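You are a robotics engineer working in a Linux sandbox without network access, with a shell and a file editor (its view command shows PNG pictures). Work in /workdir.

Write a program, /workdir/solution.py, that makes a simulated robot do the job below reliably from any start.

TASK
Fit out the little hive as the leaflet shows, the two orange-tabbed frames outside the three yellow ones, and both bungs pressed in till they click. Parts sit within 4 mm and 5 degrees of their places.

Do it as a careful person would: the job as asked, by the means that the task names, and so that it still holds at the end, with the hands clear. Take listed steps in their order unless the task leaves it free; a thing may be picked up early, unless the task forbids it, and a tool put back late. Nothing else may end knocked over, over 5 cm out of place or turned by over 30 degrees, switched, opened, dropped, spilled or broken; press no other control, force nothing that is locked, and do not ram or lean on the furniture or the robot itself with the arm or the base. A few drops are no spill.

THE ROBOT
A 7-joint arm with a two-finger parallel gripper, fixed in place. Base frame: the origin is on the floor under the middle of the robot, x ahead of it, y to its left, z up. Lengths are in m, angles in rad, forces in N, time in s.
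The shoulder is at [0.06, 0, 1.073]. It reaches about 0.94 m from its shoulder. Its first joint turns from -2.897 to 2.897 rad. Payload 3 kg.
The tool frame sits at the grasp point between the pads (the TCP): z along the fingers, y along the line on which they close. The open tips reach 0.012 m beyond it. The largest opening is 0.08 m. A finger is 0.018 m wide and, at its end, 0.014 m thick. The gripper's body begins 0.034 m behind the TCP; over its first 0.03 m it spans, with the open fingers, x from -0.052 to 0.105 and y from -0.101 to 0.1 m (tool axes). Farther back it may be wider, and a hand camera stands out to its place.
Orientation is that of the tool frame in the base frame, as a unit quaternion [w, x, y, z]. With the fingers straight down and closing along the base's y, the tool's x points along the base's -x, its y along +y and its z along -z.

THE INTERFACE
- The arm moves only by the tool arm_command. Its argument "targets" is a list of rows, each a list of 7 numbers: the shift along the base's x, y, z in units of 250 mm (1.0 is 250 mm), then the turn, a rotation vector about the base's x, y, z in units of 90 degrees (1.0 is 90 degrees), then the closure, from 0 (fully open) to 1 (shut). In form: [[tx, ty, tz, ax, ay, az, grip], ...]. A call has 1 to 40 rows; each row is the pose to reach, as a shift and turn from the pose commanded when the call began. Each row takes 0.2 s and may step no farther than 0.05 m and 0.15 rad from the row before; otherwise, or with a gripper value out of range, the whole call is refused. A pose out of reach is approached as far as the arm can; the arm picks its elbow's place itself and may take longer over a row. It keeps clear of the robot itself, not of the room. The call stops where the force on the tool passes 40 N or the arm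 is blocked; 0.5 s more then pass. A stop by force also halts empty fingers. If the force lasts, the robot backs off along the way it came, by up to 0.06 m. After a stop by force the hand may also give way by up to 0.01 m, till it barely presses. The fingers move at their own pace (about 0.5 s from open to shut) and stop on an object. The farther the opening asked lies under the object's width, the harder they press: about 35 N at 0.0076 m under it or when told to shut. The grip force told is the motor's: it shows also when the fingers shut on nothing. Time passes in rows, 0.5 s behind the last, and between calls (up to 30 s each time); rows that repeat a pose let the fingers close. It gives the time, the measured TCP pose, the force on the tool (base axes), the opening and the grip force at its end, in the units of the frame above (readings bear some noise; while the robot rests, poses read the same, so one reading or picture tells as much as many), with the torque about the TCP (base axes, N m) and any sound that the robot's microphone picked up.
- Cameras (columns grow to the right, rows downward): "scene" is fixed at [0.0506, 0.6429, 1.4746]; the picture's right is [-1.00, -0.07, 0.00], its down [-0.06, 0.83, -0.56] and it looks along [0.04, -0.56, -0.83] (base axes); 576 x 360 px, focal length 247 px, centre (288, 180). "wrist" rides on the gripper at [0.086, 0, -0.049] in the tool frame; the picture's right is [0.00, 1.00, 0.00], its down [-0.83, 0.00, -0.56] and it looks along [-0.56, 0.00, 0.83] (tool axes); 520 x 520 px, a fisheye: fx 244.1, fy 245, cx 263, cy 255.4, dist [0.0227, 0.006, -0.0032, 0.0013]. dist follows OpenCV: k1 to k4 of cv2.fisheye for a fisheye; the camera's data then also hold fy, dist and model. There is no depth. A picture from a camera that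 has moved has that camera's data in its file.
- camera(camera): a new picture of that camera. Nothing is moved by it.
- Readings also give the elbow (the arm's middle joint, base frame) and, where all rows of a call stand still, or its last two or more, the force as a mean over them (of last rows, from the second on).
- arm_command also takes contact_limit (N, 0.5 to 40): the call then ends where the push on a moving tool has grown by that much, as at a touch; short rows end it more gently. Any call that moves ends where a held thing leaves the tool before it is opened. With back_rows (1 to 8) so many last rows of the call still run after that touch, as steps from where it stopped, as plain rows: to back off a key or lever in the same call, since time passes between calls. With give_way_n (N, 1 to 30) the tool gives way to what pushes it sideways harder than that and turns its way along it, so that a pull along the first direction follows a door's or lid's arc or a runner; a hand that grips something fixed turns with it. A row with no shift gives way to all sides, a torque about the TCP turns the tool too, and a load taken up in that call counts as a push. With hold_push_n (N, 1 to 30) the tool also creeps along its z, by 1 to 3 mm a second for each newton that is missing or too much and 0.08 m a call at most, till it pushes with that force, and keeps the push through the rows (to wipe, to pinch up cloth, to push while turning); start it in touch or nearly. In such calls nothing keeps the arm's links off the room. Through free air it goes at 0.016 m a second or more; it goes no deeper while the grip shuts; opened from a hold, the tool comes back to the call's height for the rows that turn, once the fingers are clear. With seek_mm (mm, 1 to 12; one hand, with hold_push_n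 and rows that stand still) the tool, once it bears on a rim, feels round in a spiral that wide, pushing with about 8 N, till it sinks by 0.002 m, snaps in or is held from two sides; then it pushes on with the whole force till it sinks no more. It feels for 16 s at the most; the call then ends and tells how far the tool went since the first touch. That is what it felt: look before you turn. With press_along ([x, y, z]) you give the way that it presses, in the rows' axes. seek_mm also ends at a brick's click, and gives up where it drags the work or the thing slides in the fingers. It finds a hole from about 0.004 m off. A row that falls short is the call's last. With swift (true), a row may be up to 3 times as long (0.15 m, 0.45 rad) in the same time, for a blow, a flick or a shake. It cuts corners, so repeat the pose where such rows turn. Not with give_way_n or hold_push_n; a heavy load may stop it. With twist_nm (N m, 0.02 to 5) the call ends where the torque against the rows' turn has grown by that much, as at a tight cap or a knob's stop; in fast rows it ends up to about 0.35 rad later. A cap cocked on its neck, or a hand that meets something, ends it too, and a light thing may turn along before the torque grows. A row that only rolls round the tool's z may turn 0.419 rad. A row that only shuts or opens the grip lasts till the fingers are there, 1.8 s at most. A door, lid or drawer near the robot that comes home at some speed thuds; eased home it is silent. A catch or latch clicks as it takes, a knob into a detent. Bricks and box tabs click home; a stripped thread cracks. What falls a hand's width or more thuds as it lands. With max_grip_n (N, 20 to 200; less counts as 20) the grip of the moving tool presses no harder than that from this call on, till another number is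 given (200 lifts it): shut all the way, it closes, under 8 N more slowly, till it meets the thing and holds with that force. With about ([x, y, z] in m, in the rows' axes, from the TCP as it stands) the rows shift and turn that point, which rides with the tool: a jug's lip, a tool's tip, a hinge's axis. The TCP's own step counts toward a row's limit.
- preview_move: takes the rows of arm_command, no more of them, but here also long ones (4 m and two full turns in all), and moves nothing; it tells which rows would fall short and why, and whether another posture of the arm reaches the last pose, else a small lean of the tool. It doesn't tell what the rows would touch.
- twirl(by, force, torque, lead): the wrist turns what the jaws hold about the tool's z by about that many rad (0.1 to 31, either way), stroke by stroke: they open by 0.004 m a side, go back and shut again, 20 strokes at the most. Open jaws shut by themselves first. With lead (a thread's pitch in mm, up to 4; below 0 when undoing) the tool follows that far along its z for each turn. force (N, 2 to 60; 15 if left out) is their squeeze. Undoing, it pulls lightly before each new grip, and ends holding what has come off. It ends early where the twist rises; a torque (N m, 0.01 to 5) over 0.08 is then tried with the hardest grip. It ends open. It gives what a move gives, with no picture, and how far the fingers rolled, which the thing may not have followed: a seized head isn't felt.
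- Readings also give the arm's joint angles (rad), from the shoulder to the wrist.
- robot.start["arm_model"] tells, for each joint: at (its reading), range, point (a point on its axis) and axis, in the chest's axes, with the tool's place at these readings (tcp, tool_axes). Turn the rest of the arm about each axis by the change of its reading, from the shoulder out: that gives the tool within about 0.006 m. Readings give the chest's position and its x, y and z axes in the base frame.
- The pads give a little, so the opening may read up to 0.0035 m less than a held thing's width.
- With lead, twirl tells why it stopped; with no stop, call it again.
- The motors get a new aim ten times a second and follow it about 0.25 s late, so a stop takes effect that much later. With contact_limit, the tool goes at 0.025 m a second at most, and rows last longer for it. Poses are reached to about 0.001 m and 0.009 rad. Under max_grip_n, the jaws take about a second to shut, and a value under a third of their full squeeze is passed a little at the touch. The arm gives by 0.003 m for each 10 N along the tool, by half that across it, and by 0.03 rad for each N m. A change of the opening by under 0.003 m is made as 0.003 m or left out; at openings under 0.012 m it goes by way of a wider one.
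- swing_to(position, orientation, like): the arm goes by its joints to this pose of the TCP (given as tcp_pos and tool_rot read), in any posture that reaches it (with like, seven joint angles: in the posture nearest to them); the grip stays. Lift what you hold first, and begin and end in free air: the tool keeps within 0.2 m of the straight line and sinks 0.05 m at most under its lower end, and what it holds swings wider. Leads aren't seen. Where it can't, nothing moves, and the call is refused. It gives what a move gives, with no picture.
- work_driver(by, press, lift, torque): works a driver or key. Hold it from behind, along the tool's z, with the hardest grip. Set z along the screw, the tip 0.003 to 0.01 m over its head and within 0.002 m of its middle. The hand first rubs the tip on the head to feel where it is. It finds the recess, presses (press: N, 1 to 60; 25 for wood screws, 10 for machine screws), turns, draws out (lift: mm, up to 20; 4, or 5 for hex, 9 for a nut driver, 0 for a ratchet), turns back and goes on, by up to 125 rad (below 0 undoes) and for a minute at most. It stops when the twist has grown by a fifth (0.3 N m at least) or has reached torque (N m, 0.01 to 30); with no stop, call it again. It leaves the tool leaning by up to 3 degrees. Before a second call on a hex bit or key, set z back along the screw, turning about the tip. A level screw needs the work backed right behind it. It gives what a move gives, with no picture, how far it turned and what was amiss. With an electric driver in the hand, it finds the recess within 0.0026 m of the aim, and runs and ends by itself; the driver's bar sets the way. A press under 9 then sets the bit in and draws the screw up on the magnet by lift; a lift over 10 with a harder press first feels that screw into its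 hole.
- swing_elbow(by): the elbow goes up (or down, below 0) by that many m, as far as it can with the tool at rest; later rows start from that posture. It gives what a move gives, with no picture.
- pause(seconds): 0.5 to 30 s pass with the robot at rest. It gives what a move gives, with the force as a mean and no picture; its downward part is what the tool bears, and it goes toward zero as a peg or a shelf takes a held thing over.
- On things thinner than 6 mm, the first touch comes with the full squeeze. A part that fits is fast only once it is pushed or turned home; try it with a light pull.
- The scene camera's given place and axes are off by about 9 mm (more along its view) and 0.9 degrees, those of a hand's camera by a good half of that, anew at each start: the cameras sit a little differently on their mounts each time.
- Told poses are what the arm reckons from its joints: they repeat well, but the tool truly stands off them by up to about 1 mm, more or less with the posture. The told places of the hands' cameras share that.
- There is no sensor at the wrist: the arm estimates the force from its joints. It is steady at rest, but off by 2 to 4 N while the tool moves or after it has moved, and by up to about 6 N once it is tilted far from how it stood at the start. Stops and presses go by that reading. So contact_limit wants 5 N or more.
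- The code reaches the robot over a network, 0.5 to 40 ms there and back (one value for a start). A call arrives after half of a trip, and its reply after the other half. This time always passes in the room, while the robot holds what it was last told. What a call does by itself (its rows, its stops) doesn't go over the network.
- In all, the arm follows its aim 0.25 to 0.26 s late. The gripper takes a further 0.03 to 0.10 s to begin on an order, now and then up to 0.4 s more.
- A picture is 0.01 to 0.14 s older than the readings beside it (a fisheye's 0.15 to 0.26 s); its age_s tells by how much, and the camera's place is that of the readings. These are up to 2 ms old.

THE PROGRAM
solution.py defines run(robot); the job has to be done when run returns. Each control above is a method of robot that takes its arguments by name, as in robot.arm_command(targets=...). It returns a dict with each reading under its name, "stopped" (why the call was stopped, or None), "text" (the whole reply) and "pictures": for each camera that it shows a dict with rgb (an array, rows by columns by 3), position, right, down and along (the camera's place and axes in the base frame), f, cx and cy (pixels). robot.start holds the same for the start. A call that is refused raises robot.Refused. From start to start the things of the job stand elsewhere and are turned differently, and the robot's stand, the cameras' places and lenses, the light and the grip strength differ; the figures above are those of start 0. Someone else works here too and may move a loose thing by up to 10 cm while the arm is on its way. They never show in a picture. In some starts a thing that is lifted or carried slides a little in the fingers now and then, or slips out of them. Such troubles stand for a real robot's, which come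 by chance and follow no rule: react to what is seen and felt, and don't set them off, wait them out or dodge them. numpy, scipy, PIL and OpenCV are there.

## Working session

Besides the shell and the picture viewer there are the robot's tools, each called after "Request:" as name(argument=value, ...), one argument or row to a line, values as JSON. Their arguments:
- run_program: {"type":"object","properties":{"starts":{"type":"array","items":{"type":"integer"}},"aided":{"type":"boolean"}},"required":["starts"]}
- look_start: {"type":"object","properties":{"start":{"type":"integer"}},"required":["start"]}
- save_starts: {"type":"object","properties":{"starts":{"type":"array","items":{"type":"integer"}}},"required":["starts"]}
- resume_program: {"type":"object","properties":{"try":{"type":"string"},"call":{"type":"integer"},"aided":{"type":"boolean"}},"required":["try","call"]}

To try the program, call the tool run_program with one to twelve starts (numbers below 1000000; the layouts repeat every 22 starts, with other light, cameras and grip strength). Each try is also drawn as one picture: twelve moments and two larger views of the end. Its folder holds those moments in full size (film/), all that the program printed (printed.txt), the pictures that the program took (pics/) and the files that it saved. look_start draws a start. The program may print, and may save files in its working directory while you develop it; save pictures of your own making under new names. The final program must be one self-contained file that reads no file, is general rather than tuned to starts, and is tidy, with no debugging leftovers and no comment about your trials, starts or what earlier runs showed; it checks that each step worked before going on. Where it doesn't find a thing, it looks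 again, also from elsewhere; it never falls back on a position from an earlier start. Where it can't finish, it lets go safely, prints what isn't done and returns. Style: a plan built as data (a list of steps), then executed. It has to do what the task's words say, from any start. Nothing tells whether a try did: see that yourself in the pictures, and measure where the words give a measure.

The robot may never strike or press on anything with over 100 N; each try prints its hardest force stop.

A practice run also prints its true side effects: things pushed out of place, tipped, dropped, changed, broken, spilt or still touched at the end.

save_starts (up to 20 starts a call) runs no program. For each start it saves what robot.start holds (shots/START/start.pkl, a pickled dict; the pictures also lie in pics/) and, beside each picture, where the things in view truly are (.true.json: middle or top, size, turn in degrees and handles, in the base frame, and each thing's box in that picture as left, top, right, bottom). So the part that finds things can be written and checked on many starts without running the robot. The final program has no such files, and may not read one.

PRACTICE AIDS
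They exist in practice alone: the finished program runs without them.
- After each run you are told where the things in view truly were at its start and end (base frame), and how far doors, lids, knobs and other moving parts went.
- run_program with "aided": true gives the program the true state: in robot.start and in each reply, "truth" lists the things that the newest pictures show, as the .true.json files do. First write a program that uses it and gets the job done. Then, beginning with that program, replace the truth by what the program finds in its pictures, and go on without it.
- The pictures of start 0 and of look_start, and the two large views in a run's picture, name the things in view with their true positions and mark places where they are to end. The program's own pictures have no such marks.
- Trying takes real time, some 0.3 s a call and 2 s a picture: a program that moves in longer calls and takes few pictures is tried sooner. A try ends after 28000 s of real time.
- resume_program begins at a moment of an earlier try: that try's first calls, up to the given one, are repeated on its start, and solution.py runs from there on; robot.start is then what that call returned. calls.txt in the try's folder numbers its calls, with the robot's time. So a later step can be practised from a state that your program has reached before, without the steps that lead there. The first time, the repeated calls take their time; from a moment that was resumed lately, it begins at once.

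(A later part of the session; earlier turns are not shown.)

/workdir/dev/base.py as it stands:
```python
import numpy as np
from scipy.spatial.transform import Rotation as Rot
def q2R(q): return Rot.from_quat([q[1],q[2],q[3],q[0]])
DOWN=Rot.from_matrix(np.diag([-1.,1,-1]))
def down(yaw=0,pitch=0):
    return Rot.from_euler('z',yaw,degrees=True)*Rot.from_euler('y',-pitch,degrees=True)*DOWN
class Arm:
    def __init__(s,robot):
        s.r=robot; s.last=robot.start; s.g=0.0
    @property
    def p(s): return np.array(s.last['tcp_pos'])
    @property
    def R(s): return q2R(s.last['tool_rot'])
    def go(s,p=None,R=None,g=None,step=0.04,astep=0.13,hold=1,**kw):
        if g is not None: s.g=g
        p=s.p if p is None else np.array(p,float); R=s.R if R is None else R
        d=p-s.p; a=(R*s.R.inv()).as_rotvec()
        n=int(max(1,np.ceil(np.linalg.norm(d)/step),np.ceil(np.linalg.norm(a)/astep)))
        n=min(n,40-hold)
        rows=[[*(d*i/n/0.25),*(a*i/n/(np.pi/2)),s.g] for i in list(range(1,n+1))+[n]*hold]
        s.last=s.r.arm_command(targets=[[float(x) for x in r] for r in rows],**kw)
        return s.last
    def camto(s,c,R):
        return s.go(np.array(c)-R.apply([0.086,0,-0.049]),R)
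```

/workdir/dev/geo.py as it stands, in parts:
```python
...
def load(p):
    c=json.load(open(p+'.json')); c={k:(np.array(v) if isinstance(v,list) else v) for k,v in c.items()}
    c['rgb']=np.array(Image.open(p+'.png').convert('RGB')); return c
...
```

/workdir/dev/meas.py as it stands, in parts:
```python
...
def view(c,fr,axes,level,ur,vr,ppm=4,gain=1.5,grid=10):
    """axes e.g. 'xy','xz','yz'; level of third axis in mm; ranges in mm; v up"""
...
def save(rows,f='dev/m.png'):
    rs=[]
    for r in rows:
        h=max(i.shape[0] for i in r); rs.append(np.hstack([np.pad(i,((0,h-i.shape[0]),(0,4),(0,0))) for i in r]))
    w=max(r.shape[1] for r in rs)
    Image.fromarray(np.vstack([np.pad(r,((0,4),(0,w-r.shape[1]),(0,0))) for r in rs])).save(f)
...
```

```bash
cd /workdir; cat dev/kin.py; cat dev/ba.py; cat dev/meas.py; cat dev/mont.py; cat dev/lay.py
```

```text
import numpy as np,pickle
from scipy.spatial.transform import Rotation as Rot
def skew(a): return np.array([[0,-a[2],a[1]],[a[2],0,-a[0]],[-a[1],a[0],0]])
class Kin:
    def __init__(s,start):
        m=start['arm_model']; o=np.array(start['chest position'])
        s.at=np.array(m['at']); s.lim=np.array(m['range']); s.pt=np.array(m['point'])+o
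        s.ax=np.array(m['axis']); s.ax/=np.linalg.norm(s.ax,axis=1,keepdims=True)
        s.tcp=np.array(m['tcp'])+o; s.R=Rot.from_matrix(np.array(m['tool_axes']).T).as_matrix()
        s.K=[skew(a) for a in s.ax]; s.K2=[k@k for k in s.K]
    def fk(s,q):
        R=np.eye(3);t=np.zeros(3);P=[];A=[]
        for i,d in enumerate(q-s.at):
            p=R@s.pt[i]+t;P.append(p);A.append(R@s.ax[i])
            R=R@(np.eye(3)+np.sin(d)*s.K[i]+(1-np.cos(d))*s.K2[i]); t=p-R@s.pt[i]
        return R@s.tcp+t,R@s.R,np.array(P),np.array(A)
    def ik(s,p,R,q,n=60):
        q=np.array(q,float)
        for i in range(n):
            t,Q,P,A=s.fk(q)
            e=np.r_[p-t,0.3*Rot.from_matrix(R@Q.T).as_rotvec()]
            if np.abs(e).max()<2e-4: return q,True
            J=np.vstack([np.cross(A,t-P).T,0.3*A.T])
            w=np.ones(7)
            for _ in range(2):
                dq=w*(J.T@np.linalg.solve(J*w@J.T+1e-4*np.eye(6),e))
                hit=(q+dq<s.lim[:,0]+0.03)&(dq<0)|(q+dq>s.lim[:,1]-0.03)&(dq>0)
                if not hit.any(): break
                w[hit]=1e-3
            q=np.clip(q+dq*min(1,0.3/np.abs(dq).max()),s.lim[:,0]+0.02,s.lim[:,1]-0.02)
        return q,False
import sys,glob;sys.path.insert(0,'dev')
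from geo import *
from scipy.spatial.transform import Rotation as Rot
from scipy.optimize import least_squares
def fix(c,x):
    R=Rm(c); R2=Rot.from_rotvec(x[:3]).as_matrix()@R
    d=dict(c); d['position']=c['position']+x[3:6]@R; d['right'],d['down'],d['along']=R2; return d
def calib(cams,verbose=True):
    g=np.array([cv2.cvtColor(c['rgb'],cv2.COLOR_RGB2GRAY) for c in cams])
    yy,xx=np.mgrid[:520,:520]
    mask=(np.hypot(xx-260,yy-260)<270)&~((yy>330)&((xx<195)|(xx>325)))&(yy<440)
    sift=cv2.SIFT_create(contrastThreshold=0.012)
    F=[]
    for im in g:
        k,d=sift.detectAndCompute(im,mask.astype(np.uint8)); F.append((np.array([p.pt for p in k])-0.25,d))
    bf=cv2.BFMatcher(); M=[]
    for i in range(len(cams)):
        for j in range(i):
            if not 0.03<np.linalg.norm(cams[i]['position']-cams[j]['position'])<0.35: continue
            for a,b in bf.knnMatch(F[i][1],F[j][1],k=2):
                if a.distance<0.7*b.distance: M.append((i,j,*F[i][0][a.queryIdx],*F[j][0][a.trainIdx]))
    M=np.array(M);I=M[:,0].astype(int);J=M[:,1].astype(int)
    def res(x,sel,pts=False):
        cs=[fix(c,x) for c in cams]; Rs=np.array([Rm(c) for c in cs]);Ps=np.array([c['position'] for c in cs])
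        e=dict(cams[0],right=[1,0,0],down=[0,1,0],along=[0,0,1.])
        off=x[6:8] if len(x)>6 else 0
        a=np.einsum('ni,nij->nj',ray(e,M[sel,2:4]+off),Rs[I[sel]]);b=np.einsum('ni,nij->nj',ray(e,M[sel,4:6]+off),Rs[J[sel]])
        t=Ps[I[sel]]-Ps[J[sel]];t/=np.linalg.norm(t,axis=1,keepdims=True)
        na=np.cross(t,a);nb=np.cross(t,b)
        return (na*b).sum(1)/np.sqrt((na**2).sum(1)+(nb**2).sum(1))*244
    x=np.zeros(6);sel=np.abs(res(x,slice(None)))<20
    for s in (5,2,1,0.5):
        x=least_squares(res,x,args=(sel,),loss='cauchy',f_scale=s,x_scale=0.01).x
        r=res(x,slice(None));sel=np.abs(r)<4*s
    if verbose: print(len(M),sel.sum(),np.median(np.abs(r[sel])),np.degrees(x[:3]),x[3:]*1000)
    return x
if __name__=='__main__':
    fs=sorted(glob.glob(f'runs/{sys.argv[1]}*/pics/*wrist.png'))
    cams=[load(f[:-4]) for f in fs]
    x=calib(cams); calib(cams[:8]); calib(cams[:12]); calib(cams[12:25]); calib(cams[25:])
    np.save(f'dev/cal{sys.argv[1]}.npy',x)
import sys,glob;sys.path.insert(0,'dev')
from ba import *
def cams_of(run):
    x=np.load(f'dev/cal{run}.npy')
    return [fix(load(f[:-4]),x) for f in sorted(glob.glob(f'runs/{run}*/pics/*wrist.png'))]
def frame(p,yaw):
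    R=Rot.from_euler('z',yaw,degrees=True).as_matrix(); return np.array(p,float),R
def view(c,fr,axes,level,ur,vr,ppm=4,gain=1.5,grid=10):
    """axes e.g. 'xy','xz','yz'; level of third axis in mm; ranges in mm; v up"""
    o,R=fr; iu,iv=['xyz'.index(a) for a in axes]; iw=3-iu-iv
    a=np.arange(ur[0],ur[1],1/ppm);b=np.arange(vr[1],vr[0],-1/ppm)
    L=np.zeros((len(b),len(a),3));L[...,iu]=a[None];L[...,iv]=b[:,None];L[...,iw]=level
    m=proj(c,o+L@R.T/1000).astype(np.float32)
    im=cv2.remap(c['rgb'],m[...,0],m[...,1],cv2.INTER_CUBIC)
    im=np.clip(255*(im/255.)**(1/gain),0,255).astype(np.uint8)
    for u in range(int(np.ceil(ur[0]/grid))*grid,int(ur[1]),grid):
        x=int(round((u-ur[0])*ppm)); cv2.putText(im,str(u),(x-8,10),0,0.33,(255,255,0),1)
        for v in range(int(np.ceil(vr[0]/grid))*grid,int(vr[1]),grid):
            y=int(round((vr[1]-v)*ppm)); cv2.drawMarker(im,(x,y),(0,255,0),0,4,1)
    for v in range(int(np.ceil(vr[0]/grid))*grid,int(vr[1]),grid):
        y=int(round((vr[1]-v)*ppm)); cv2.putText(im,str(v),(0,y+3),0,0.33,(255,255,0),1)
    return im
def save(rows,f='dev/m.png'):
    rs=[]
    for r in rows:
        h=max(i.shape[0] for i in r); rs.append(np.hstack([np.pad(i,((0,h-i.shape[0]),(0,4),(0,0))) for i in r]))
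    w=max(r.shape[1] for r in rs)
    Image.fromarray(np.vstack([np.pad(r,((0,4),(0,w-r.shape[1]),(0,0))) for r in rs])).save(f)
def t3(fr,obs):
    """obs: (cam, point in the frame's mm as read off a view)"""
    o,R=fr
    P=tri([(c,proj(c,o+R@np.array(p)/1000)) for c,p in obs]); return np.round((P-o)@R*1000,1)
import sys,glob
from PIL import Image,ImageDraw
run=sys.argv[1]; fs=sorted(glob.glob(f'runs/{run}*/pics/*wrist.png'))
idx=eval(sys.argv[2]) if len(sys.argv)>2 else range(len(fs))
idx=[i for i in idx if i<len(fs)]
cols=int(sys.argv[3]) if len(sys.argv)>3 else 4
im=Image.new('RGB',(520*cols,520*((len(idx)+cols-1)//cols)))
for i,k in enumerate(idx):
    t=Image.open(fs[k]).convert('RGB').rotate(180); ImageDraw.Draw(t).text((3,3),f'{k}:'+fs[k].split('/')[-1][:3],fill=(255,255,0))
    im.paste(t,((i%cols)*520,(i//cols)*520))
im.save('dev/m.png'); print(len(fs))
import json,pickle,sys
import numpy as np
for s in list(range(24))+[27,29]:
    d=pickle.load(open(f'shots/{s}/start.pkl','rb'))
    th={}
    for c in ('scene','wrist'):
        for t in json.load(open(f'shots/{s}/pics/000_{c}.true.json'))['things']:
            th[(t['name'],tuple(t['centre']))]=t
    o=f'{s:2d} '
    for nm in ('hive box','queen','green','cork','entrance','crown','hive roof','red'):
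        for k in sorted(th):
            t=th[k]
            if t['name'].startswith(nm):
                o+=f"{t['name'].split()[-1][:4]}({t['centre'][0]*1000:.0f},{t['centre'][1]*1000:.0f}"+(f",{t['yaw']:.0f}" if nm!='red' else '')+(f" T{t['tilt']} z{t['centre'][2]}" if t['tilt'] not in (0,90) else '')+") "
    print(o, ''.join(th[k]['name'][0] for k in sorted(th,key=lambda k:k[1][1]) if 'frame' in k[0] or 'grid' in k[0]))
```

View /workdir/start0/pics/000_scene.png

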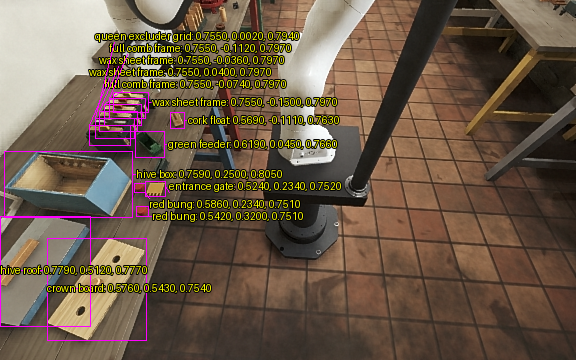

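```bash
cd /workdir; python3 dev/mont.py 009_start0 'range(0,10)' 4; python3 dev/lay.py; ls runs/009_start0 runs/009_start0/pics; cat shots/0/pics/000_scene.true.json | head -c 3000
```

```text
10
 0 box(759,250,-3) grid(755,2,-90) feed(619,45,-127) floa(569,-111,32) gate(524,234,4) boar(576,543,-103) roof(779,512,-96) bung(542,320) bung(586,234)  wffwqw
 1 box(711,224,-88) grid(705,-48,-90) feed(525,-40,-90) floa(582,-214,106) gate(557,34,-26) boar(516,540,-82) roof(703,519,-87) bung(478,221) bung(675,42)  wffwqw
 2 box(780,138,30) grid(805,-98,-90) feed(635,-81,153) floa(679,-246,30) gate(573,249,166) boar(599,505,-89) roof(806,483,-102) bung(541,-23) bung(579,-192)  wffwqw
 3 box(751,115,8) grid(755,-98,-90) feed(630,-141,35) floa(535,-270,-157) gate(539,174,-11) boar(555,471,77) roof(746,448,-91) bung(482,64) bung(532,-25)  wffwqw
 4 box(686,118,177) grid(705,-48,-90) feed(553,-52,117) floa(549,-153,121) gate(502,275,12) boar(512,481,-94) roof(713,544,-76) bung(595,285) bung(656,273)  wffwqw
 5 box(673,308,-90) grid(705,52,-90) feed(572,-105,-164) floa(592,117,-144) gate(517,139,-112 T61 z0.749) boar(510,597,83) roof(719,619,-97) bung(448,298) bung(471,25)  wffwqw
 6 box(695,145,-164) grid(705,-48,-90) feed(533,-55,-174) floa(580,-190,-42) gate(441,146,-11) boar(505,589,89) roof(713,496,74) bung(490,394) bung(515,342)  wffwqw
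 7 box(731,205,-83) grid(705,2,-90) feed(524,63,-88) floa(537,-67,24) gate(488,150,84 T22 z0.768) boar(548,485,-90) roof(745,504,-98) bung(453,-29) bung(463,304)  wffwqw
 8 box(788,199,-88) grid(755,-48,-90) feed(644,-185,-177) floa(874,-314,21) gate(590,131,-127) boar(536,390,84) roof(720,547,-92) bung(589,24) bung(598,-54)  wffwqw
 9 box(716,305,80) grid(705,52,-90) feed(528,20,-93) floa(561,-92,-165) gate(510,361,-47) boar(503,571,-86) roof(708,617,-78) bung(510,118) bung(565,191)  wffwqw
10 box(687,232,-127) grid(705,2,-90) feed(513,32,103) floa(569,-70,33) gate(432,153,123) boar(499,544,-89) roof(713,550,-81) bung(501,315) bung(503,383)  wffwqw
11 box(812,218,8) grid(805,52,-90) feed(863,-196,116) floa(609,-144,152) gate(631,57,-140) boar(602,635,-90) roof(777,545,-90) bung(586,256) bung(616,325)  wffwqw
12 box(779,223,94) grid(755,2,-90) feed(609,84,21) floa(586,-56,67) gate(492,143,-2 T61 z0.749) boar(574,568,86) roof(764,510,-96) bung(579,207) bung(580,267)  wffwqw
13 box(683,132,7) grid(705,-48,-90) feed(593,-262,-2) floa(517,-48,-107) gate(452,159,45) boar(568,620,92) roof(715,366,6) bung(465,389) bung(473,269)  wffwqw
14 box(786,211,-96) grid(805,-48,-90) feed(667,14,-66) floa(655,-125,140) gate(550,-26,55) boar(615,510,-90) roof(789,520,-95) bung(574,158) bung(611,226)  wffwqw
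15 box(703,192,-177) grid(705,-48,-90) feed(487,-8,-102) floa(591,-73,10) gate(468,-129,59) boar(502,458,-94) roof(704,543,-100) bung(525,169) bung(586,14)  wffwqw
16 box(675,208,-173) grid(705,2,-90) feed(538,-6,45) floa(520,-189,-74) gate(453,386,61) boar(497,562,-90) roof(699,584,-73) bung(481,271) bung(698,394)  wffwqw
17 box(756,174,-90) grid(755,-48,-90) feed(611,-50,-46) floa(540,-251,-81) gate(494,72,125 T61 z0.749) boar(566,468,-94) roof(784,534,-77) bung(556,207) bung(621,258)  wffwqw
18 box(701,279,-92) grid(705,52,-90) feed(530,21,-153) floa(442,178,2) gate(515,-160,168) boar(511,590,-96) roof(692,643,-89) bung(552,317) bung(555,258)  wffwqw
19 box(636,226,-80) grid(705,2,-90) feed(570,17,83) floa(584,-182,-135) gate(569,-71,135) boar(504,561,-91) roof(699,548,-84) bung(452,244) bung(477,369)  wffwqw
20 box(559,344,86) grid(655,102,-90) feed(512,126,-110) floa(512,18,0) gate(384,82,29) boar(479,706,-84) roof(680,656,-101) bung(463,530) bung(707,336)  wffwqw
21 box(625,302,95) grid(655,52,-90) feed(491,-99,-21) floa(619,-176,126) gate(479,237,-139 T65 z0.751) boar(446,622,-91) roof(640,598,-88) bung(435,338) bung(475,63)  wffwqw
22 box(759,250,-3) grid(755,2,-90) feed(619,45,-127) floa(569,-111,32) gate(524,234,4) boar(576,543,-103) roof(779,512,-96) bung(542,320) bung(586,234)  wffwqw
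23 box(711,224,-88) grid(705,-48,-90) feed(525,-40,-90) floa(583,-214,106) gate(557,34,-26) boar(515,540,-82) roof(703,519,-87) bung(478,221) bung(675,42)  wffwqw
27 box(673,307,-90) grid(705,52,-90) feed(572,-105,-164) floa(592,117,-144) gate(517,139,-112 T61 z0.749) boar(510,597,83) roof(719,619,-97) bung(448,298) bung(471,25)  wffwqw
29 box(731,205,-83) grid(705,2,-90) feed(524,63,-88) floa(537,-67,24) gate(488,150,84 T22 z0.768) boar(548,485,-90) roof(745,504,-98) bung(453,-29) bung(463,304)  wffwqw
runs/009_start0:
calls.txt
film
film.png
log.json
pics
printed.txt
solution.py

runs/009_start0/pics:
000_scene.json
000_scene.png
000_wrist.json
000_wrist.png
002_wrist.json
002_wrist.png
004_wrist.json
004_wrist.png
007_wrist.json
007_wrist.png
009_wrist.json
009_wrist.png
012_wrist.json
012_wrist.png
014_wrist.json
014_wrist.png
016_wrist.json
016_wrist.png
020_wrist.json
020_wrist.png
024_wrist.json
024_wrist.png
{"time_s": 0.0, "things": [{"name": "hive box", "centre": [0.759, 0.25, 0.805], "size": [0.248, 0.172, 0.131], "yaw": -3.0, "tilt": 0, "foot_top_z": [0.74, 0.871], "box": [4, 151, 132, 217]}, {"name": "full comb frame", "centre": [0.755, -0.074, 0.797], "size": [0.02, 0.116, 0.094], "yaw": -90.0, "tilt": 0, "foot_top_z": [0.75, 0.844], "box": [104, 104, 141, 125]}, {"name": "wax sheet frame", "centre": [0.755, 0.04, 0.797], "size": [0.02, 0.116, 0.094], "yaw": -90.0, "tilt": 0, "foot_top_z": [0.75, 0.844], "box": [89, 125, 130, 145]}, {"name": "wax sheet frame", "centre": [0.755, -0.036, 0.797], "size": [0.02, 0.116, 0.094], "yaw": -90.0, "tilt": 0, "foot_top_z": [0.75, 0.844], "box": [99, 111, 137, 131]}, {"name": "wax sheet frame", "centre": [0.755, -0.15, 0.797], "size": [0.02, 0.116, 0.094], "yaw": -90.0, "tilt": 0, "foot_top_z": [0.75, 0.844], "box": [113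, 92, 148, 112]}, {"name": "full comb frame", "centre": [0.755, -0.112, 0.797], "size": [0.02, 0.116, 0.094], "yaw": -90.0, "tilt": 0, "foot_top_z": [0.75, 0.844], "box": [109, 98, 145, 118]}, {"name": "queen excluder grid", "centre": [0.755, 0.002, 0.794], "size": [0.012, 0.116, 0.1], "yaw": -90.0, "tilt": 0, "foot_top_z": [0.744, 0.844], "box": [95, 118, 134, 138]}, {"name": "green feeder", "centre": [0.619, 0.045, 0.766], "size": [0.044, 0.116, 0.052], "yaw": -127.0, "tilt": 0, "foot_top_z": [0.74, 0.792], "box": [135, 131, 164, 157]}, {"name": "cork float", "centre": [0.569, -0.111, 0.763], "size": [0.034, 0.084, 0.046], "yaw": 32.0, "tilt": 0, "foot_top_z": [0.74, 0.786], "box": [170, 112, 184, 128]}, {"name": "entrance gate", "centre": [0.524, 0.234, 0.752], "size": [0.051, 0.024, 0.066], "yaw": 4.0, "tilt": 90, "foot_top_z": [0.74, 0.764], "box": [145, 181, 165, 196]}, {"name": "crown board", "centre": [0.576, 0.543, 0.754], "size": [0.234, 0.126, 0.029], "yaw": -103.0, "tilt": 0, "foot_top_z": [0.74, 0.769], "box": [47, 238, 146, 340]}, {"name": "hive roof", "centre": [0.779, 0.512, 0.777], "size": [0.27, 0.168, 0.074], "yaw": -96.0, "tilt": 0, "foot_top_z": [0.74, 0.814], "box": [0, 216, 90, 326]}, {"name": "red bung", "centre": [0.586, 0.234, 0.751], "size": [0.03, 0.03, 0.023], "yaw": -172.0, "tilt": 0, "foot_top_z": [0.74, 0.763], "box": [134, 183, 145, 192]}, {"name": "red bung", "centre": [0.542, 0.32, 0.751], "size": [0.03, 0.03, 0.023], "yaw": 178.0, "tilt": 0, "foot_top_z": [0.74, 0.763], "box": [136, 206, 148, 216]}]}
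```

View /workdir/dev/m.png

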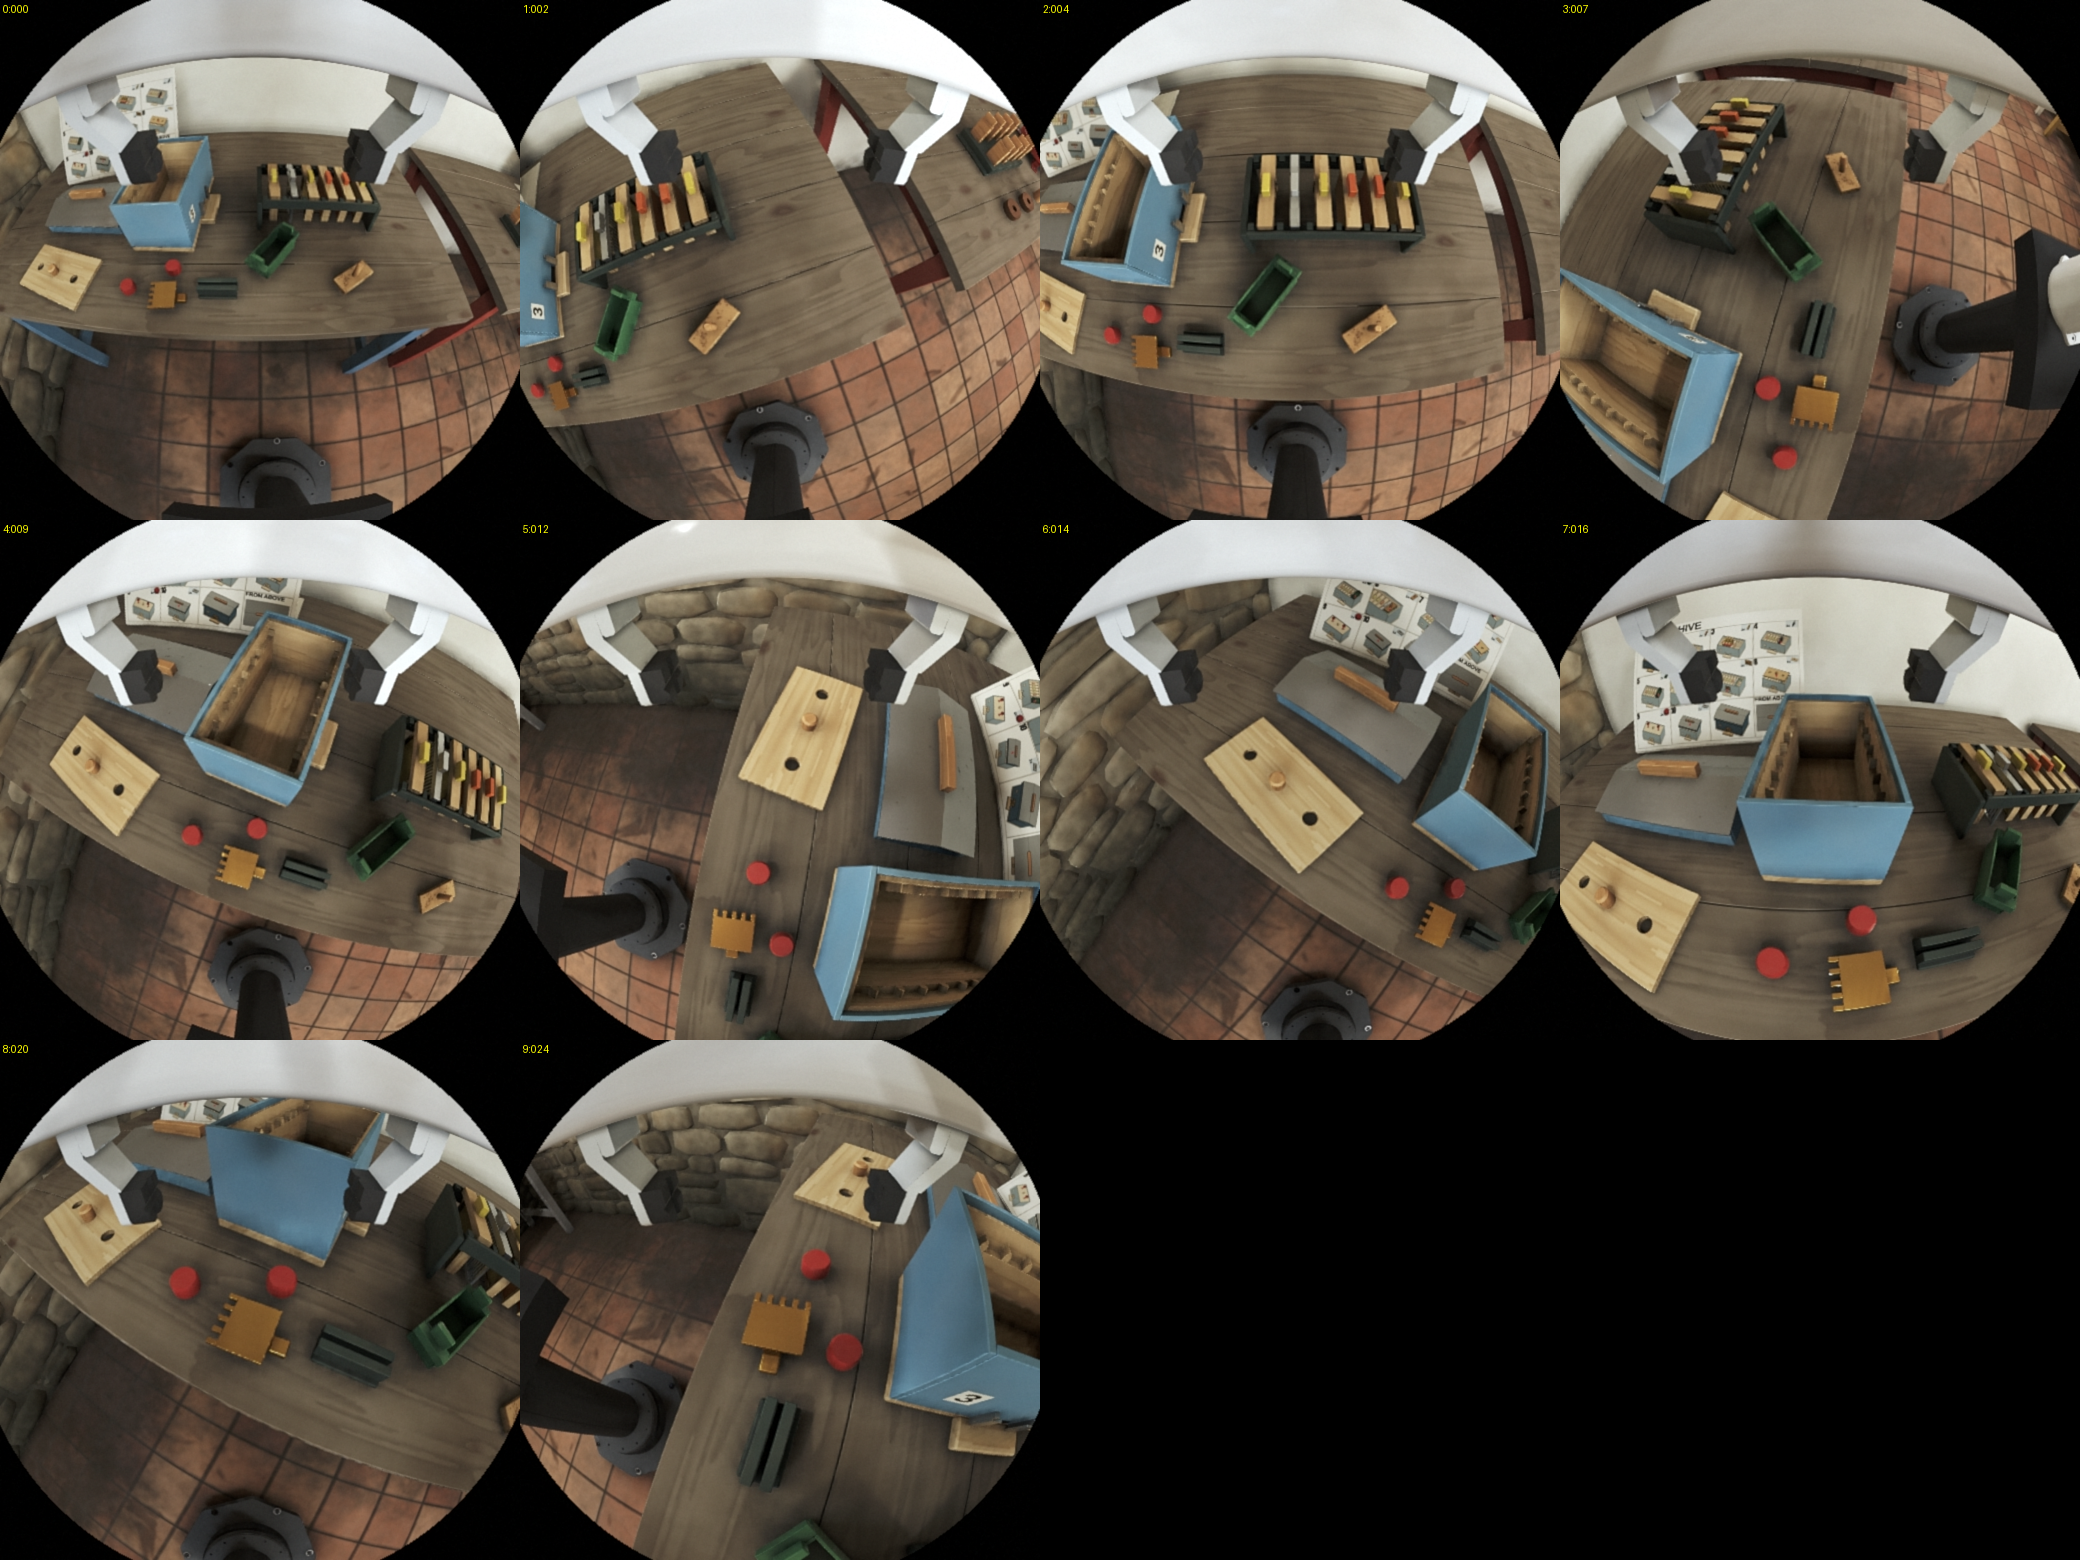

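```bash
cd /workdir; cat > /tmp/a.py <<'E'
import glob
from PIL import Image,ImageDraw
im=Image.new('RGB',(520*4,400*4))
for i,s in enumerate([1,2,3,5,6,7,8,9,10,11]):
    fs=sorted(glob.glob(f'runs/009_start{s}/pics/*wrist.png'))
    t=Image.open(fs[4]).convert('RGB').rotate(180).crop((0,60,520,460)); ImageDraw.Draw(t).text((3,3),str(s),fill=(255,0,0))
    im.paste(t,((i%4)*520,(i//4)*400))
for j,s in enumerate([12,14,16,18,20,21]):
    i=10+j
    t=Image.open(f'shots/{s}/pics/000_wrist.png').convert('RGB').rotate(180).crop((0,60,520,460)); ImageDraw.Draw(t).text((3,3),str(s),fill=(255,0,0))
    im.paste(t,((i%4)*520,(i//4)*400))
im.save('dev/m.png')
E
python3 /tmp/a.py; cat runs/007_start4/printed.txt | head -40; cat runs/008_start4/printed.txt | head -40
```

```text
0 0 [0.6205, -0.4198, 0.7528] [-1.3, 0.2, 1.9] [-0.04, -0.11, 0.02] stopped in row 9: the force on the tool changed by as much as was asked; the commanded pose now lies on the row's line, as far along as the tool got [-0.333, 0.969, -0.372, 1.503, 0.457, 0.754, -0.368]
0 20 [0.6198, -0.4194, 0.7551] [-1.7, 0.0, 1.5] [0.03, -0.17, -0.03] stopped in row 10: the force on the tool passed its limit at 40 N (the readings are from after the stop); the commanded pose is now the measured one [-0.44, 0.871, -0.168, 1.754, 0.646, 0.216, -0.616]
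0 30 [0.6202, -0.4197, 0.7556] [-0.2, -0.8, 1.6] [0.02, 0.1, -0.05] stopped in row 17: the force on the tool changed by as much as was asked; the commanded pose now lies on the row's line, as far along as the tool got [-0.665, 0.881, 0.124, 1.801, 0.747, -0.079, -0.84]
0 45 [0.6194, -0.4197, 0.773] [-1.9, 0.1, 1.9] [0.07, -0.2, -0.08] stopped in row 21: the force on the tool changed by as much as was asked; the commanded pose now lies on the row's line, as far along as the tool got [-1.161, 1.059, 0.682, 1.885, 0.492, -0.518, -1.025]
180 -30 [0.6205, -0.4199, 0.7557] [-1.4, 0.9, 2.0] [0.03, -0.06, -0.07] stopped in row 10: the force on the tool changed by as much as was asked; the commanded pose now lies on the row's line, as far along as the tool got [-0.789, 0.881, 0.103, 1.857, -0.279, -0.108, -3.079]
180 -45 [0.6201, -0.421, 0.7557] [-1.5, 0.1, 3.3] [0.22, -0.04, 0.16] stopped in row 10: the force on the tool changed by as much as was asked; the commanded pose now lies on the row's line, as far along as the tool got [-0.75, 0.969, 0.047, 1.887, -0.248, -0.497, -3.091]
Traceback (most recent call last):
  File "solution.py", line 35, in run
    r=a.go((0.62,-0.42,0.735),R,step=0.003,contact_limit=6)
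  File "solution.py", line 20, in go
    s.last=s.r.arm_command(targets=[[float(x) for x in r] for r in rows],**kw)
           ~~~~~~~~~~~~~~~^^^^^^^^^^^^^^^^^^^^^^^^^^^^^^^^^^^^^^^^^^^^^^^^^^^^
Refused: the rows must be a list of 1 to 40 entries
-90 -55 [0.5803, -0.2993, 0.7569] [-0.9, 0.7, 3.4] [-0.26, -0.06, -0.03] stopped in row 21: the force on the tool changed by as much  [-0.489, 1.082, -0.342, 1.321, 0.915, 1.653, 0.431]
-90 -62 [0.5803, -0.3, 0.765] [-1.3, 1.4, 3.6] [-0.3, -0.1, -0.03] stopped in row 19: the force on the tool changed by as much  [-0.571, 1.14, -0.283, 1.215, 0.916, 1.777, 0.468]
-90 -70 [0.5802, -0.3001, 0.7738] [-1.0, 0.8, 3.2] [-0.25, -0.17, 0.0] stopped in row 18: the force on the tool changed by as much  [-0.654, 1.222, -0.215, 1.08, 0.93, 1.916, 0.525]
-90 -80 [0.5801, -0.3001, 0.7838] [-2.4, 1.0, 4.3] [-0.26, -0.2, -0.15] stopped in row 29: the force on the tool changed by as much  [-0.745, 1.347, -0.129, 0.895, 0.97, 2.077, 0.623]
-90 -90 [0.5803, -0.3009, 0.7926] [-2.0, 0.9, 4.1] [-0.19, -0.13, -0.13] stopped in row 29: the force on the tool changed by as much  [-0.833, 1.557, -0.016, 0.592, 1.037, 2.246, 0.794]
time_s: 61.6
tcp_pos: [0.6895, 0.1663, 0.8537]
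tool_rot: [0.001, 0.026, 1.0, -0.002]
force: [-1.1, 1.3, 3.0]
wrist_torque: [-0.14, -0.13, -0.03]
gripper_width: 0.04
grip_force: 0.1
joint angles: [0.278, 0.59, -0.019, 1.817, 0.01, 0.735, 0.305]
elbow: [0.295, 0.0648, 1.2901]
joints allow a turn about the tool's z of: [2.269, -4.538]
chest position: [-0.0, -0.0, 1.0728]
chest axes: [[1.0, 0.0, 0.0], [0.0, 1.0, 0.0], [0.0, 0.0, 1.0]]
time_s: 63.3
tcp_pos: [0.6898, 0.1654, 0.8538]
tool_rot: [0.002, 0.025, 1.0, 0.0]
force: [-0.2, -0.6, 1.9]
mean force: [-0.47, 0.05, 2.24]
wrist_torque: [-0.24, -0.19, 0.0]
gripper_width: 0.0199
grip_force: 26.9
joint angles: [0.274, 0.588, -0.017, 1.819, 0.014, 0.731, 0.3]
elbow: [0.295, 0.0648, 1.2901]
joints allow a turn about the tool's z of: [2.269, -4.538]
chest position: [-0.0, -0.0001, 1.0728]
chest axes: [[1.0, 0.0, 0.0], [0.0, 1.0, 0.0001], [0.0, -0.0001, 1.0]]
[-0.3, -0.5, 2.0]
time_s: 66.9
tcp_pos: [0.6896, 0.1675, 0.8734]
tool_rot: [-0.001, 0.025, 1.0, 0.008]
force: [-0.6, 0.3, -9.3]
mean force: [-0.8, 0.53, -8.96]
wrist_torque: [0.48, -0.26, -0.14]
gripper_width: 0.0131
grip_force: 27.2
joint angles: [0.265, 0.553, -0.009, 1.819, 0.028, 0.768, 0.29]
```

View /workdir/dev/m.png

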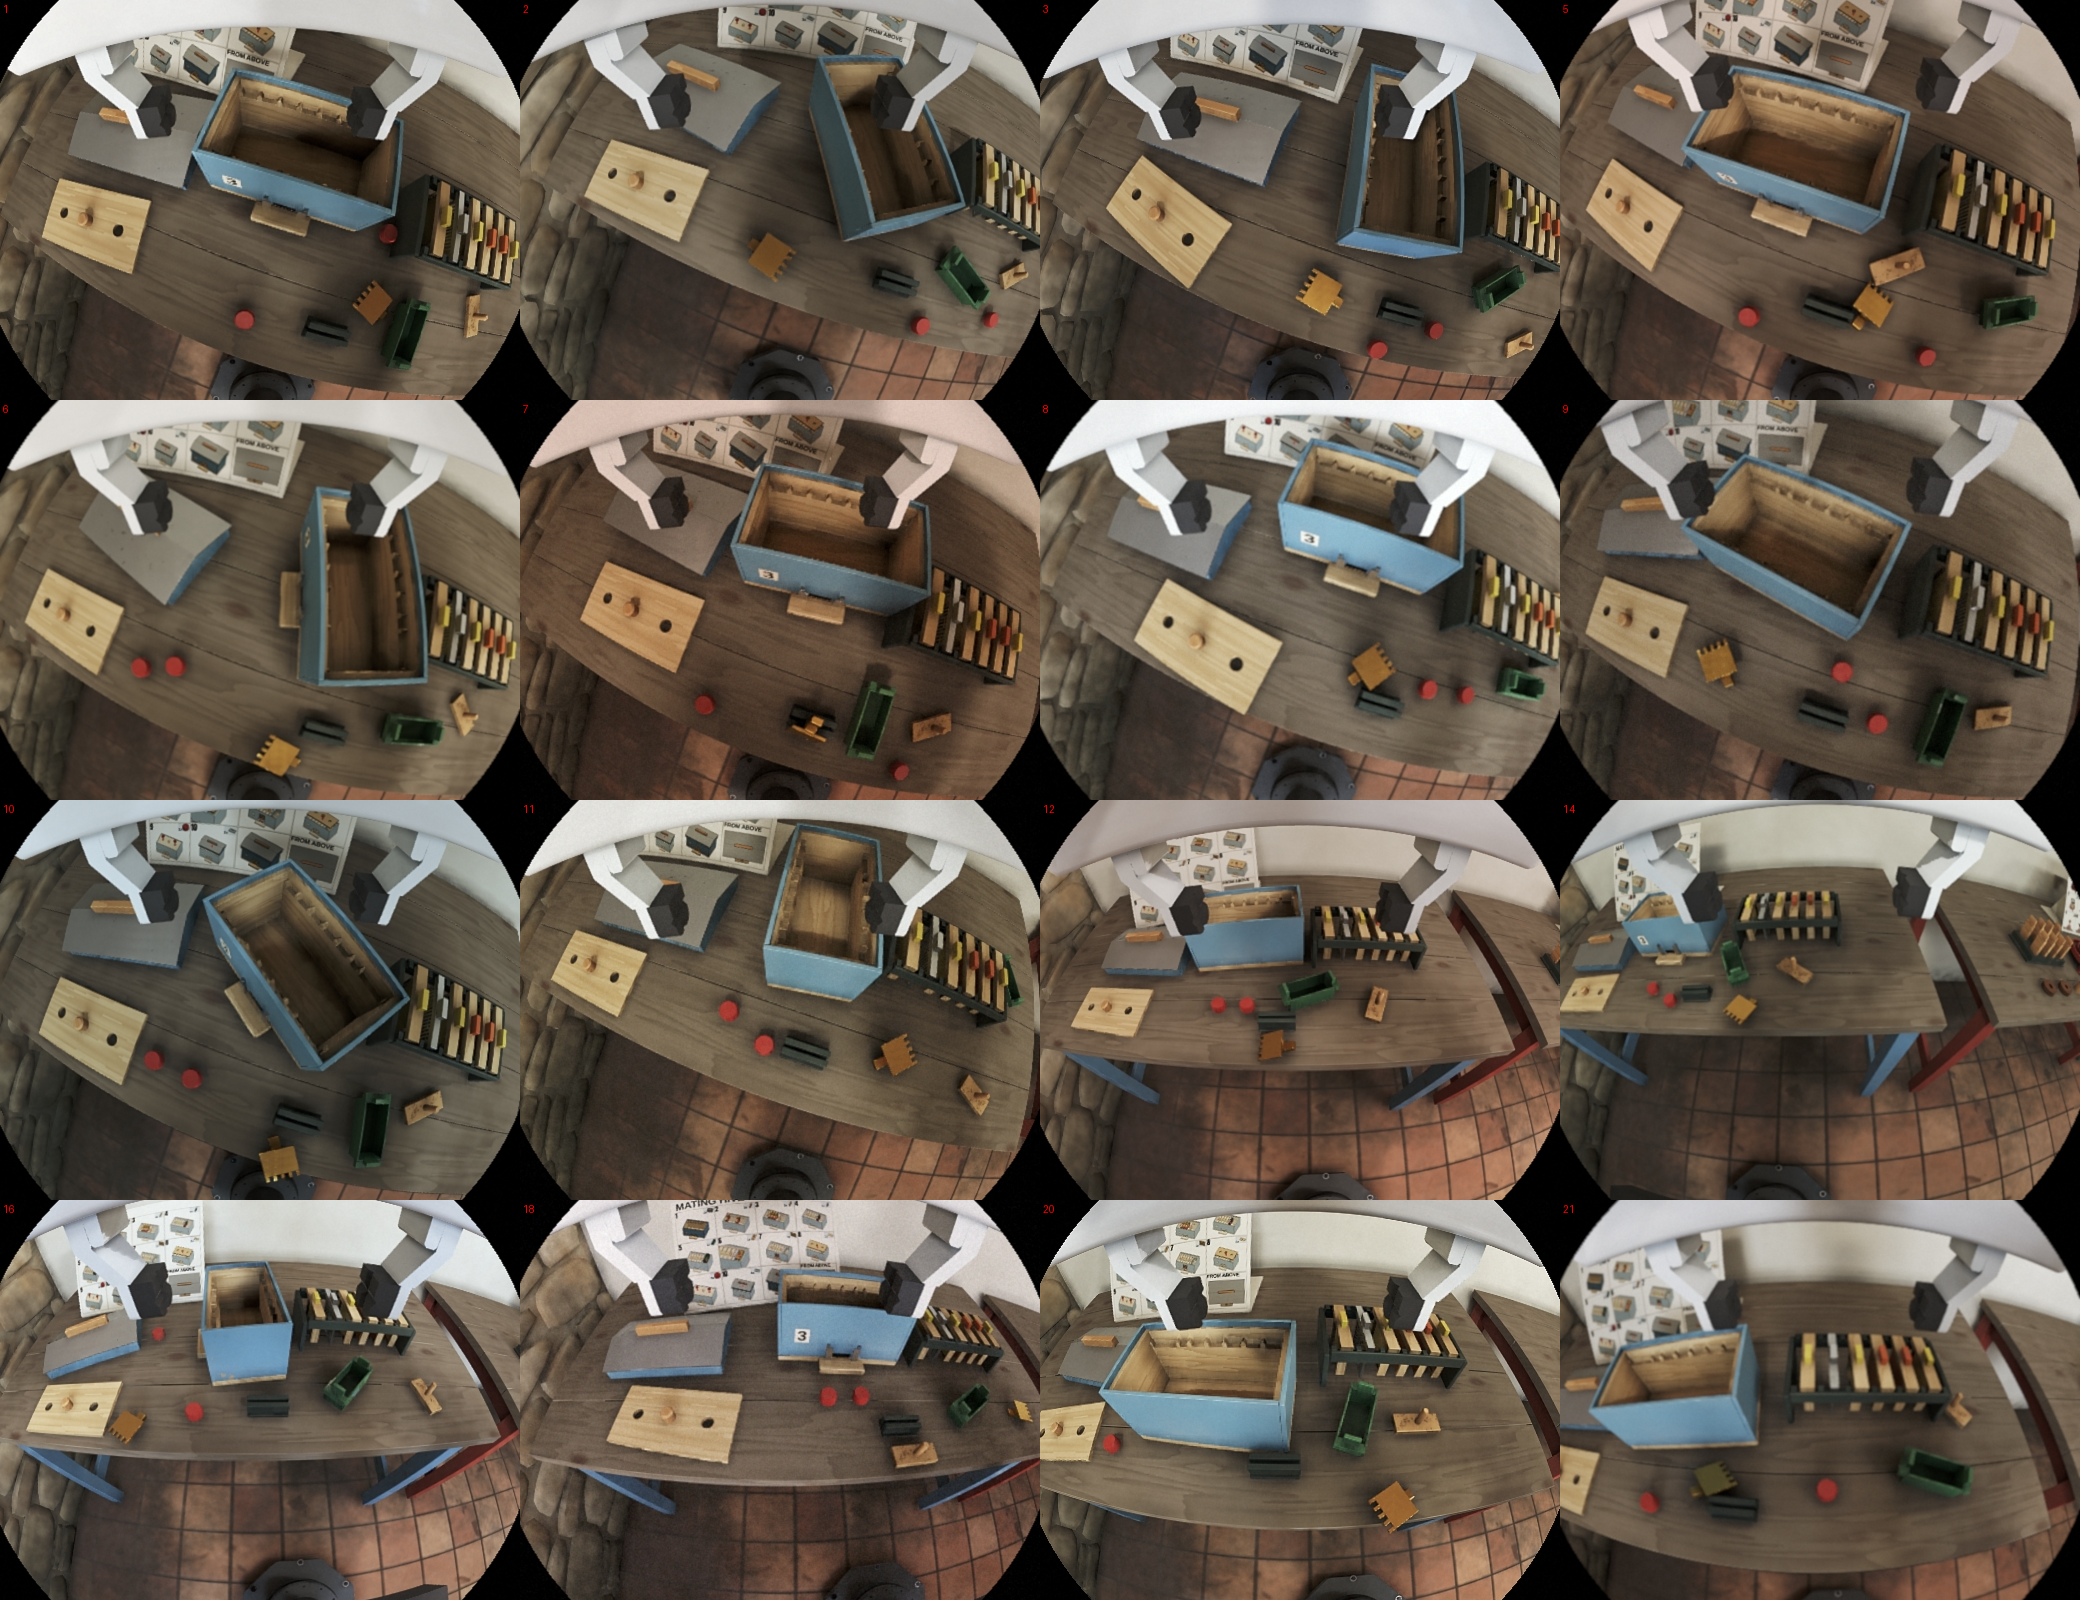

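```bash
cd /workdir; for r in 004 005 007 008; do ls runs/${r}_start4/pics | grep scene.png | tr '\n' ' '; echo; done; python3 - <<'E'
import json
for s in range(22):
    th={}
    for c in ('scene','wrist'):
        for t in json.load(open(f'shots/{s}/pics/000_{c}.true.json'))['things']:
            th[(t['name'],tuple(t['centre']))]=t
    print(s,[(t['name'].split()[-1],t['tilt']) for t in th.values() if t['tilt']],end='; ')
import pickle
d=pickle.load(open('shots/0/start.pkl','rb'));print();print(d['arm_model'])
E
```

```text
000_scene.png 
000_scene.png 
000_scene.png 008_scene.png 024_scene.png 
000_scene.png 013_scene.png 029_scene.png 043_scene.png 048_scene.png 
0 [('gate', 90)]; 1 [('gate', 90)]; 2 [('gate', 90)]; 3 [('gate', 90)]; 4 [('gate', 90)]; 5 [('gate', 61)]; 6 [('gate', 90)]; 7 [('gate', 22)]; 8 [('gate', 90)]; 9 [('gate', 90)]; 10 [('gate', 90)]; 11 [('gate', 90)]; 12 [('gate', 61)]; 13 [('gate', 90)]; 14 [('gate', 90)]; 15 [('gate', 90)]; 16 [('gate', 90)]; 17 [('gate', 61)]; 18 [('gate', 90)]; 19 [('gate', 90)]; 20 [('gate', 90)]; 21 [('gate', 65)]; 
{'at': [0.20001, -0.56252, 0.01152, 2.5892, 0.00716, 1.11596, 0.20804], 'range': [[-2.86234, 2.86234], [-1.72788, 1.72788], [-2.86234, 2.86234], [0.10472, 3.03687], [-2.86234, 2.86234], [-0.57596, 3.12414], [-3.64774, 2.07694]], 'point': [[0.06, 0.0, 0.0], [0.06, 0.0, 0.0], [-0.1052, -0.0335, 0.2673], [-0.037, -0.0187, 0.3113], [0.3359, 0.0601, 0.2163], [0.3359, 0.0601, 0.2163], [0.4219, 0.0782, 0.1092]], 'axis': [[0.0, 0.0, 1.0], [-0.1987, 0.9801, 0.0], [-0.5227, -0.106, 0.8459], [-0.2083, 0.9781, -0.0061], [0.8788, 0.1844, -0.4402], [-0.2052, 0.9787, 0.0002], [-0.001, 0.0, -1.0]], 'slides': [False, False, False, False, False, False, False], 'tcp': [0.4218, 0.0782, 0.0092], 'tool_axes': [[-1.0, 0.0014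, 0.001], [0.0014, 1.0, 0.0], [-0.001, 0.0, -1.0]]}
```

```bash
cd /workdir; cp solution.py dev/survey_old.py; cat dev/base.py > solution.py; cat >> solution.py <<'E'
import json
def run(robot):
    a=Arm(robot); log=[]
    def shot(p,R,g,cams=('scene',)):
        r=a.go(p,R,g,hold=4)
        for c in cams: robot.camera(camera=c)
        log.append({k:r[k] for k in ('tcp_pos','tool_rot','joint angles','gripper_width')})
    a.go((0.42,0.3,1.15),down(30))
    T=Rot.from_euler('x',-45,degrees=True)
    a.go((0.27,0.44,1.17),down(30))
    for yaw,g in ((0,0),(0,0.8),(45,0.8),(90,0.8),(90,0),(135,0.0),(180,0.8)):
        shot((0.22,0.49,1.20),Rot.from_euler('x',40,degrees=True)*down(yaw),g)
    a.go((0.42,0.3,1.15),down(30),0)
    for g in (0,0.25,0.5,0.625,0.75,0.875,1):
        shot((0.55,0.0,1.1),down(0,25),g,('wrist',))
    json.dump(log,open('log.json','w'))
E
```

```text
(no output)
```

Request:
run_program(
  starts=[4],
)

```text
start 4: the program ran to its end; ended at 37 s after 31 calls; force stops 0; side effects: none; picture: runs/010_start4/film.png
truly, at the start (base frame, m): hive box middle [0.686, 0.118, 0.805], turned 177.0 degrees; full comb frame middle [0.705, -0.124, 0.797], turned -90.0 degrees; wax sheet frame middle [0.705, -0.01, 0.797], turned -90.0 degrees; wax sheet frame middle [0.705, -0.086, 0.797], turned -90.0 degrees; wax sheet frame middle [0.705, -0.2, 0.797], turned -90.0 degrees; full comb frame middle [0.705, -0.162, 0.797], turned -90.0 degrees; queen excluder grid middle [0.705, -0.048, 0.794], turned -90.0 degrees; green feeder middle [0.553, -0.052, 0.766], turned 117.0 degrees; cork float middle [0.549, -0.153, 0.763], turned 121.0 degrees; entrance gate middle [0.502, 0.275, 0.752], turned 12.0 degrees; crown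 board middle [0.512, 0.481, 0.754], turned -94.0 degrees; hive roof middle [0.713, 0.544, 0.777], turned -76.0 degrees; red bung middle [0.656, 0.273, 0.751], turned 111.0 degrees; red bung middle [0.595, 0.285, 0.751], turned 163.0 degrees
truly, at the end (base frame, m): hive box middle [0.686, 0.118, 0.805], turned 177.0 degrees; full comb frame middle [0.705, -0.124, 0.797], turned -90.0 degrees; wax sheet frame middle [0.705, -0.01, 0.797], turned -90.0 degrees; wax sheet frame middle [0.705, -0.086, 0.797], turned -90.0 degrees; wax sheet frame middle [0.705, -0.2, 0.797], turned -90.0 degrees; full comb frame middle [0.705, -0.162, 0.797], turned -90.0 degrees; queen excluder grid middle [0.705, -0.048, 0.794], turned -90.0 degrees; green feeder middle [0.553, -0.052, 0.766], turned 117.0 degrees; cork float middle [0.549, -0.153, 0.763], turned 121.0 degrees; entrance gate middle [0.502, 0.275, 0.752], turned 12.0 degrees; crown board middle [0.512, 0.481, 0.754], turned -94.0 degrees; hive roof middle [0.713, 0.544, 0.777], turned -76.0 degrees; red bung middle [0.656, 0.273, 0.751], turned 111.0 degrees; red bung middle [0.595, 0.285, 0.751], turned 163.0 degrees
```

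```bash
cd /workdir; cat > /tmp/a.py <<'E'
import sys,glob,json;sys.path.insert(0,'dev')
from meas import *
log=json.load(open('runs/010_start4/log.json'))
fs=sorted(glob.glob('runs/010_start4/pics/*scene.png'))[1:]
ims=[]
for f,l in zip(fs,log):
    c=load(f[:-4]); q=l['tool_rot']; R=Rot.from_quat([*q[1:],q[0]]).as_matrix(); p=np.array(l['tcp_pos'])
    d=(c['position']-p)@R; print(np.round(d*1000),l['gripper_width'])
    ax='xz' if abs(d[1])>abs(d[0]) else 'yz'
    ims.append(view(c,(p,R),ax,0,(-130,130),(-200,30),ppm=2,gain=1,grid=20))
save([ims[:4],ims[4:]])
E
python3 /tmp/a.py
```

```text
[ 170. -579. -840.] 0.08
[ 167. -571. -845.] 0.016
[ 526. -293. -841.] 0.016
[ 577.  172. -841.] 0.016
[ 576.  171. -842.] 0.08
[ 285.  524. -844.] 0.08
[-166.  575. -843.] 0.0161
```

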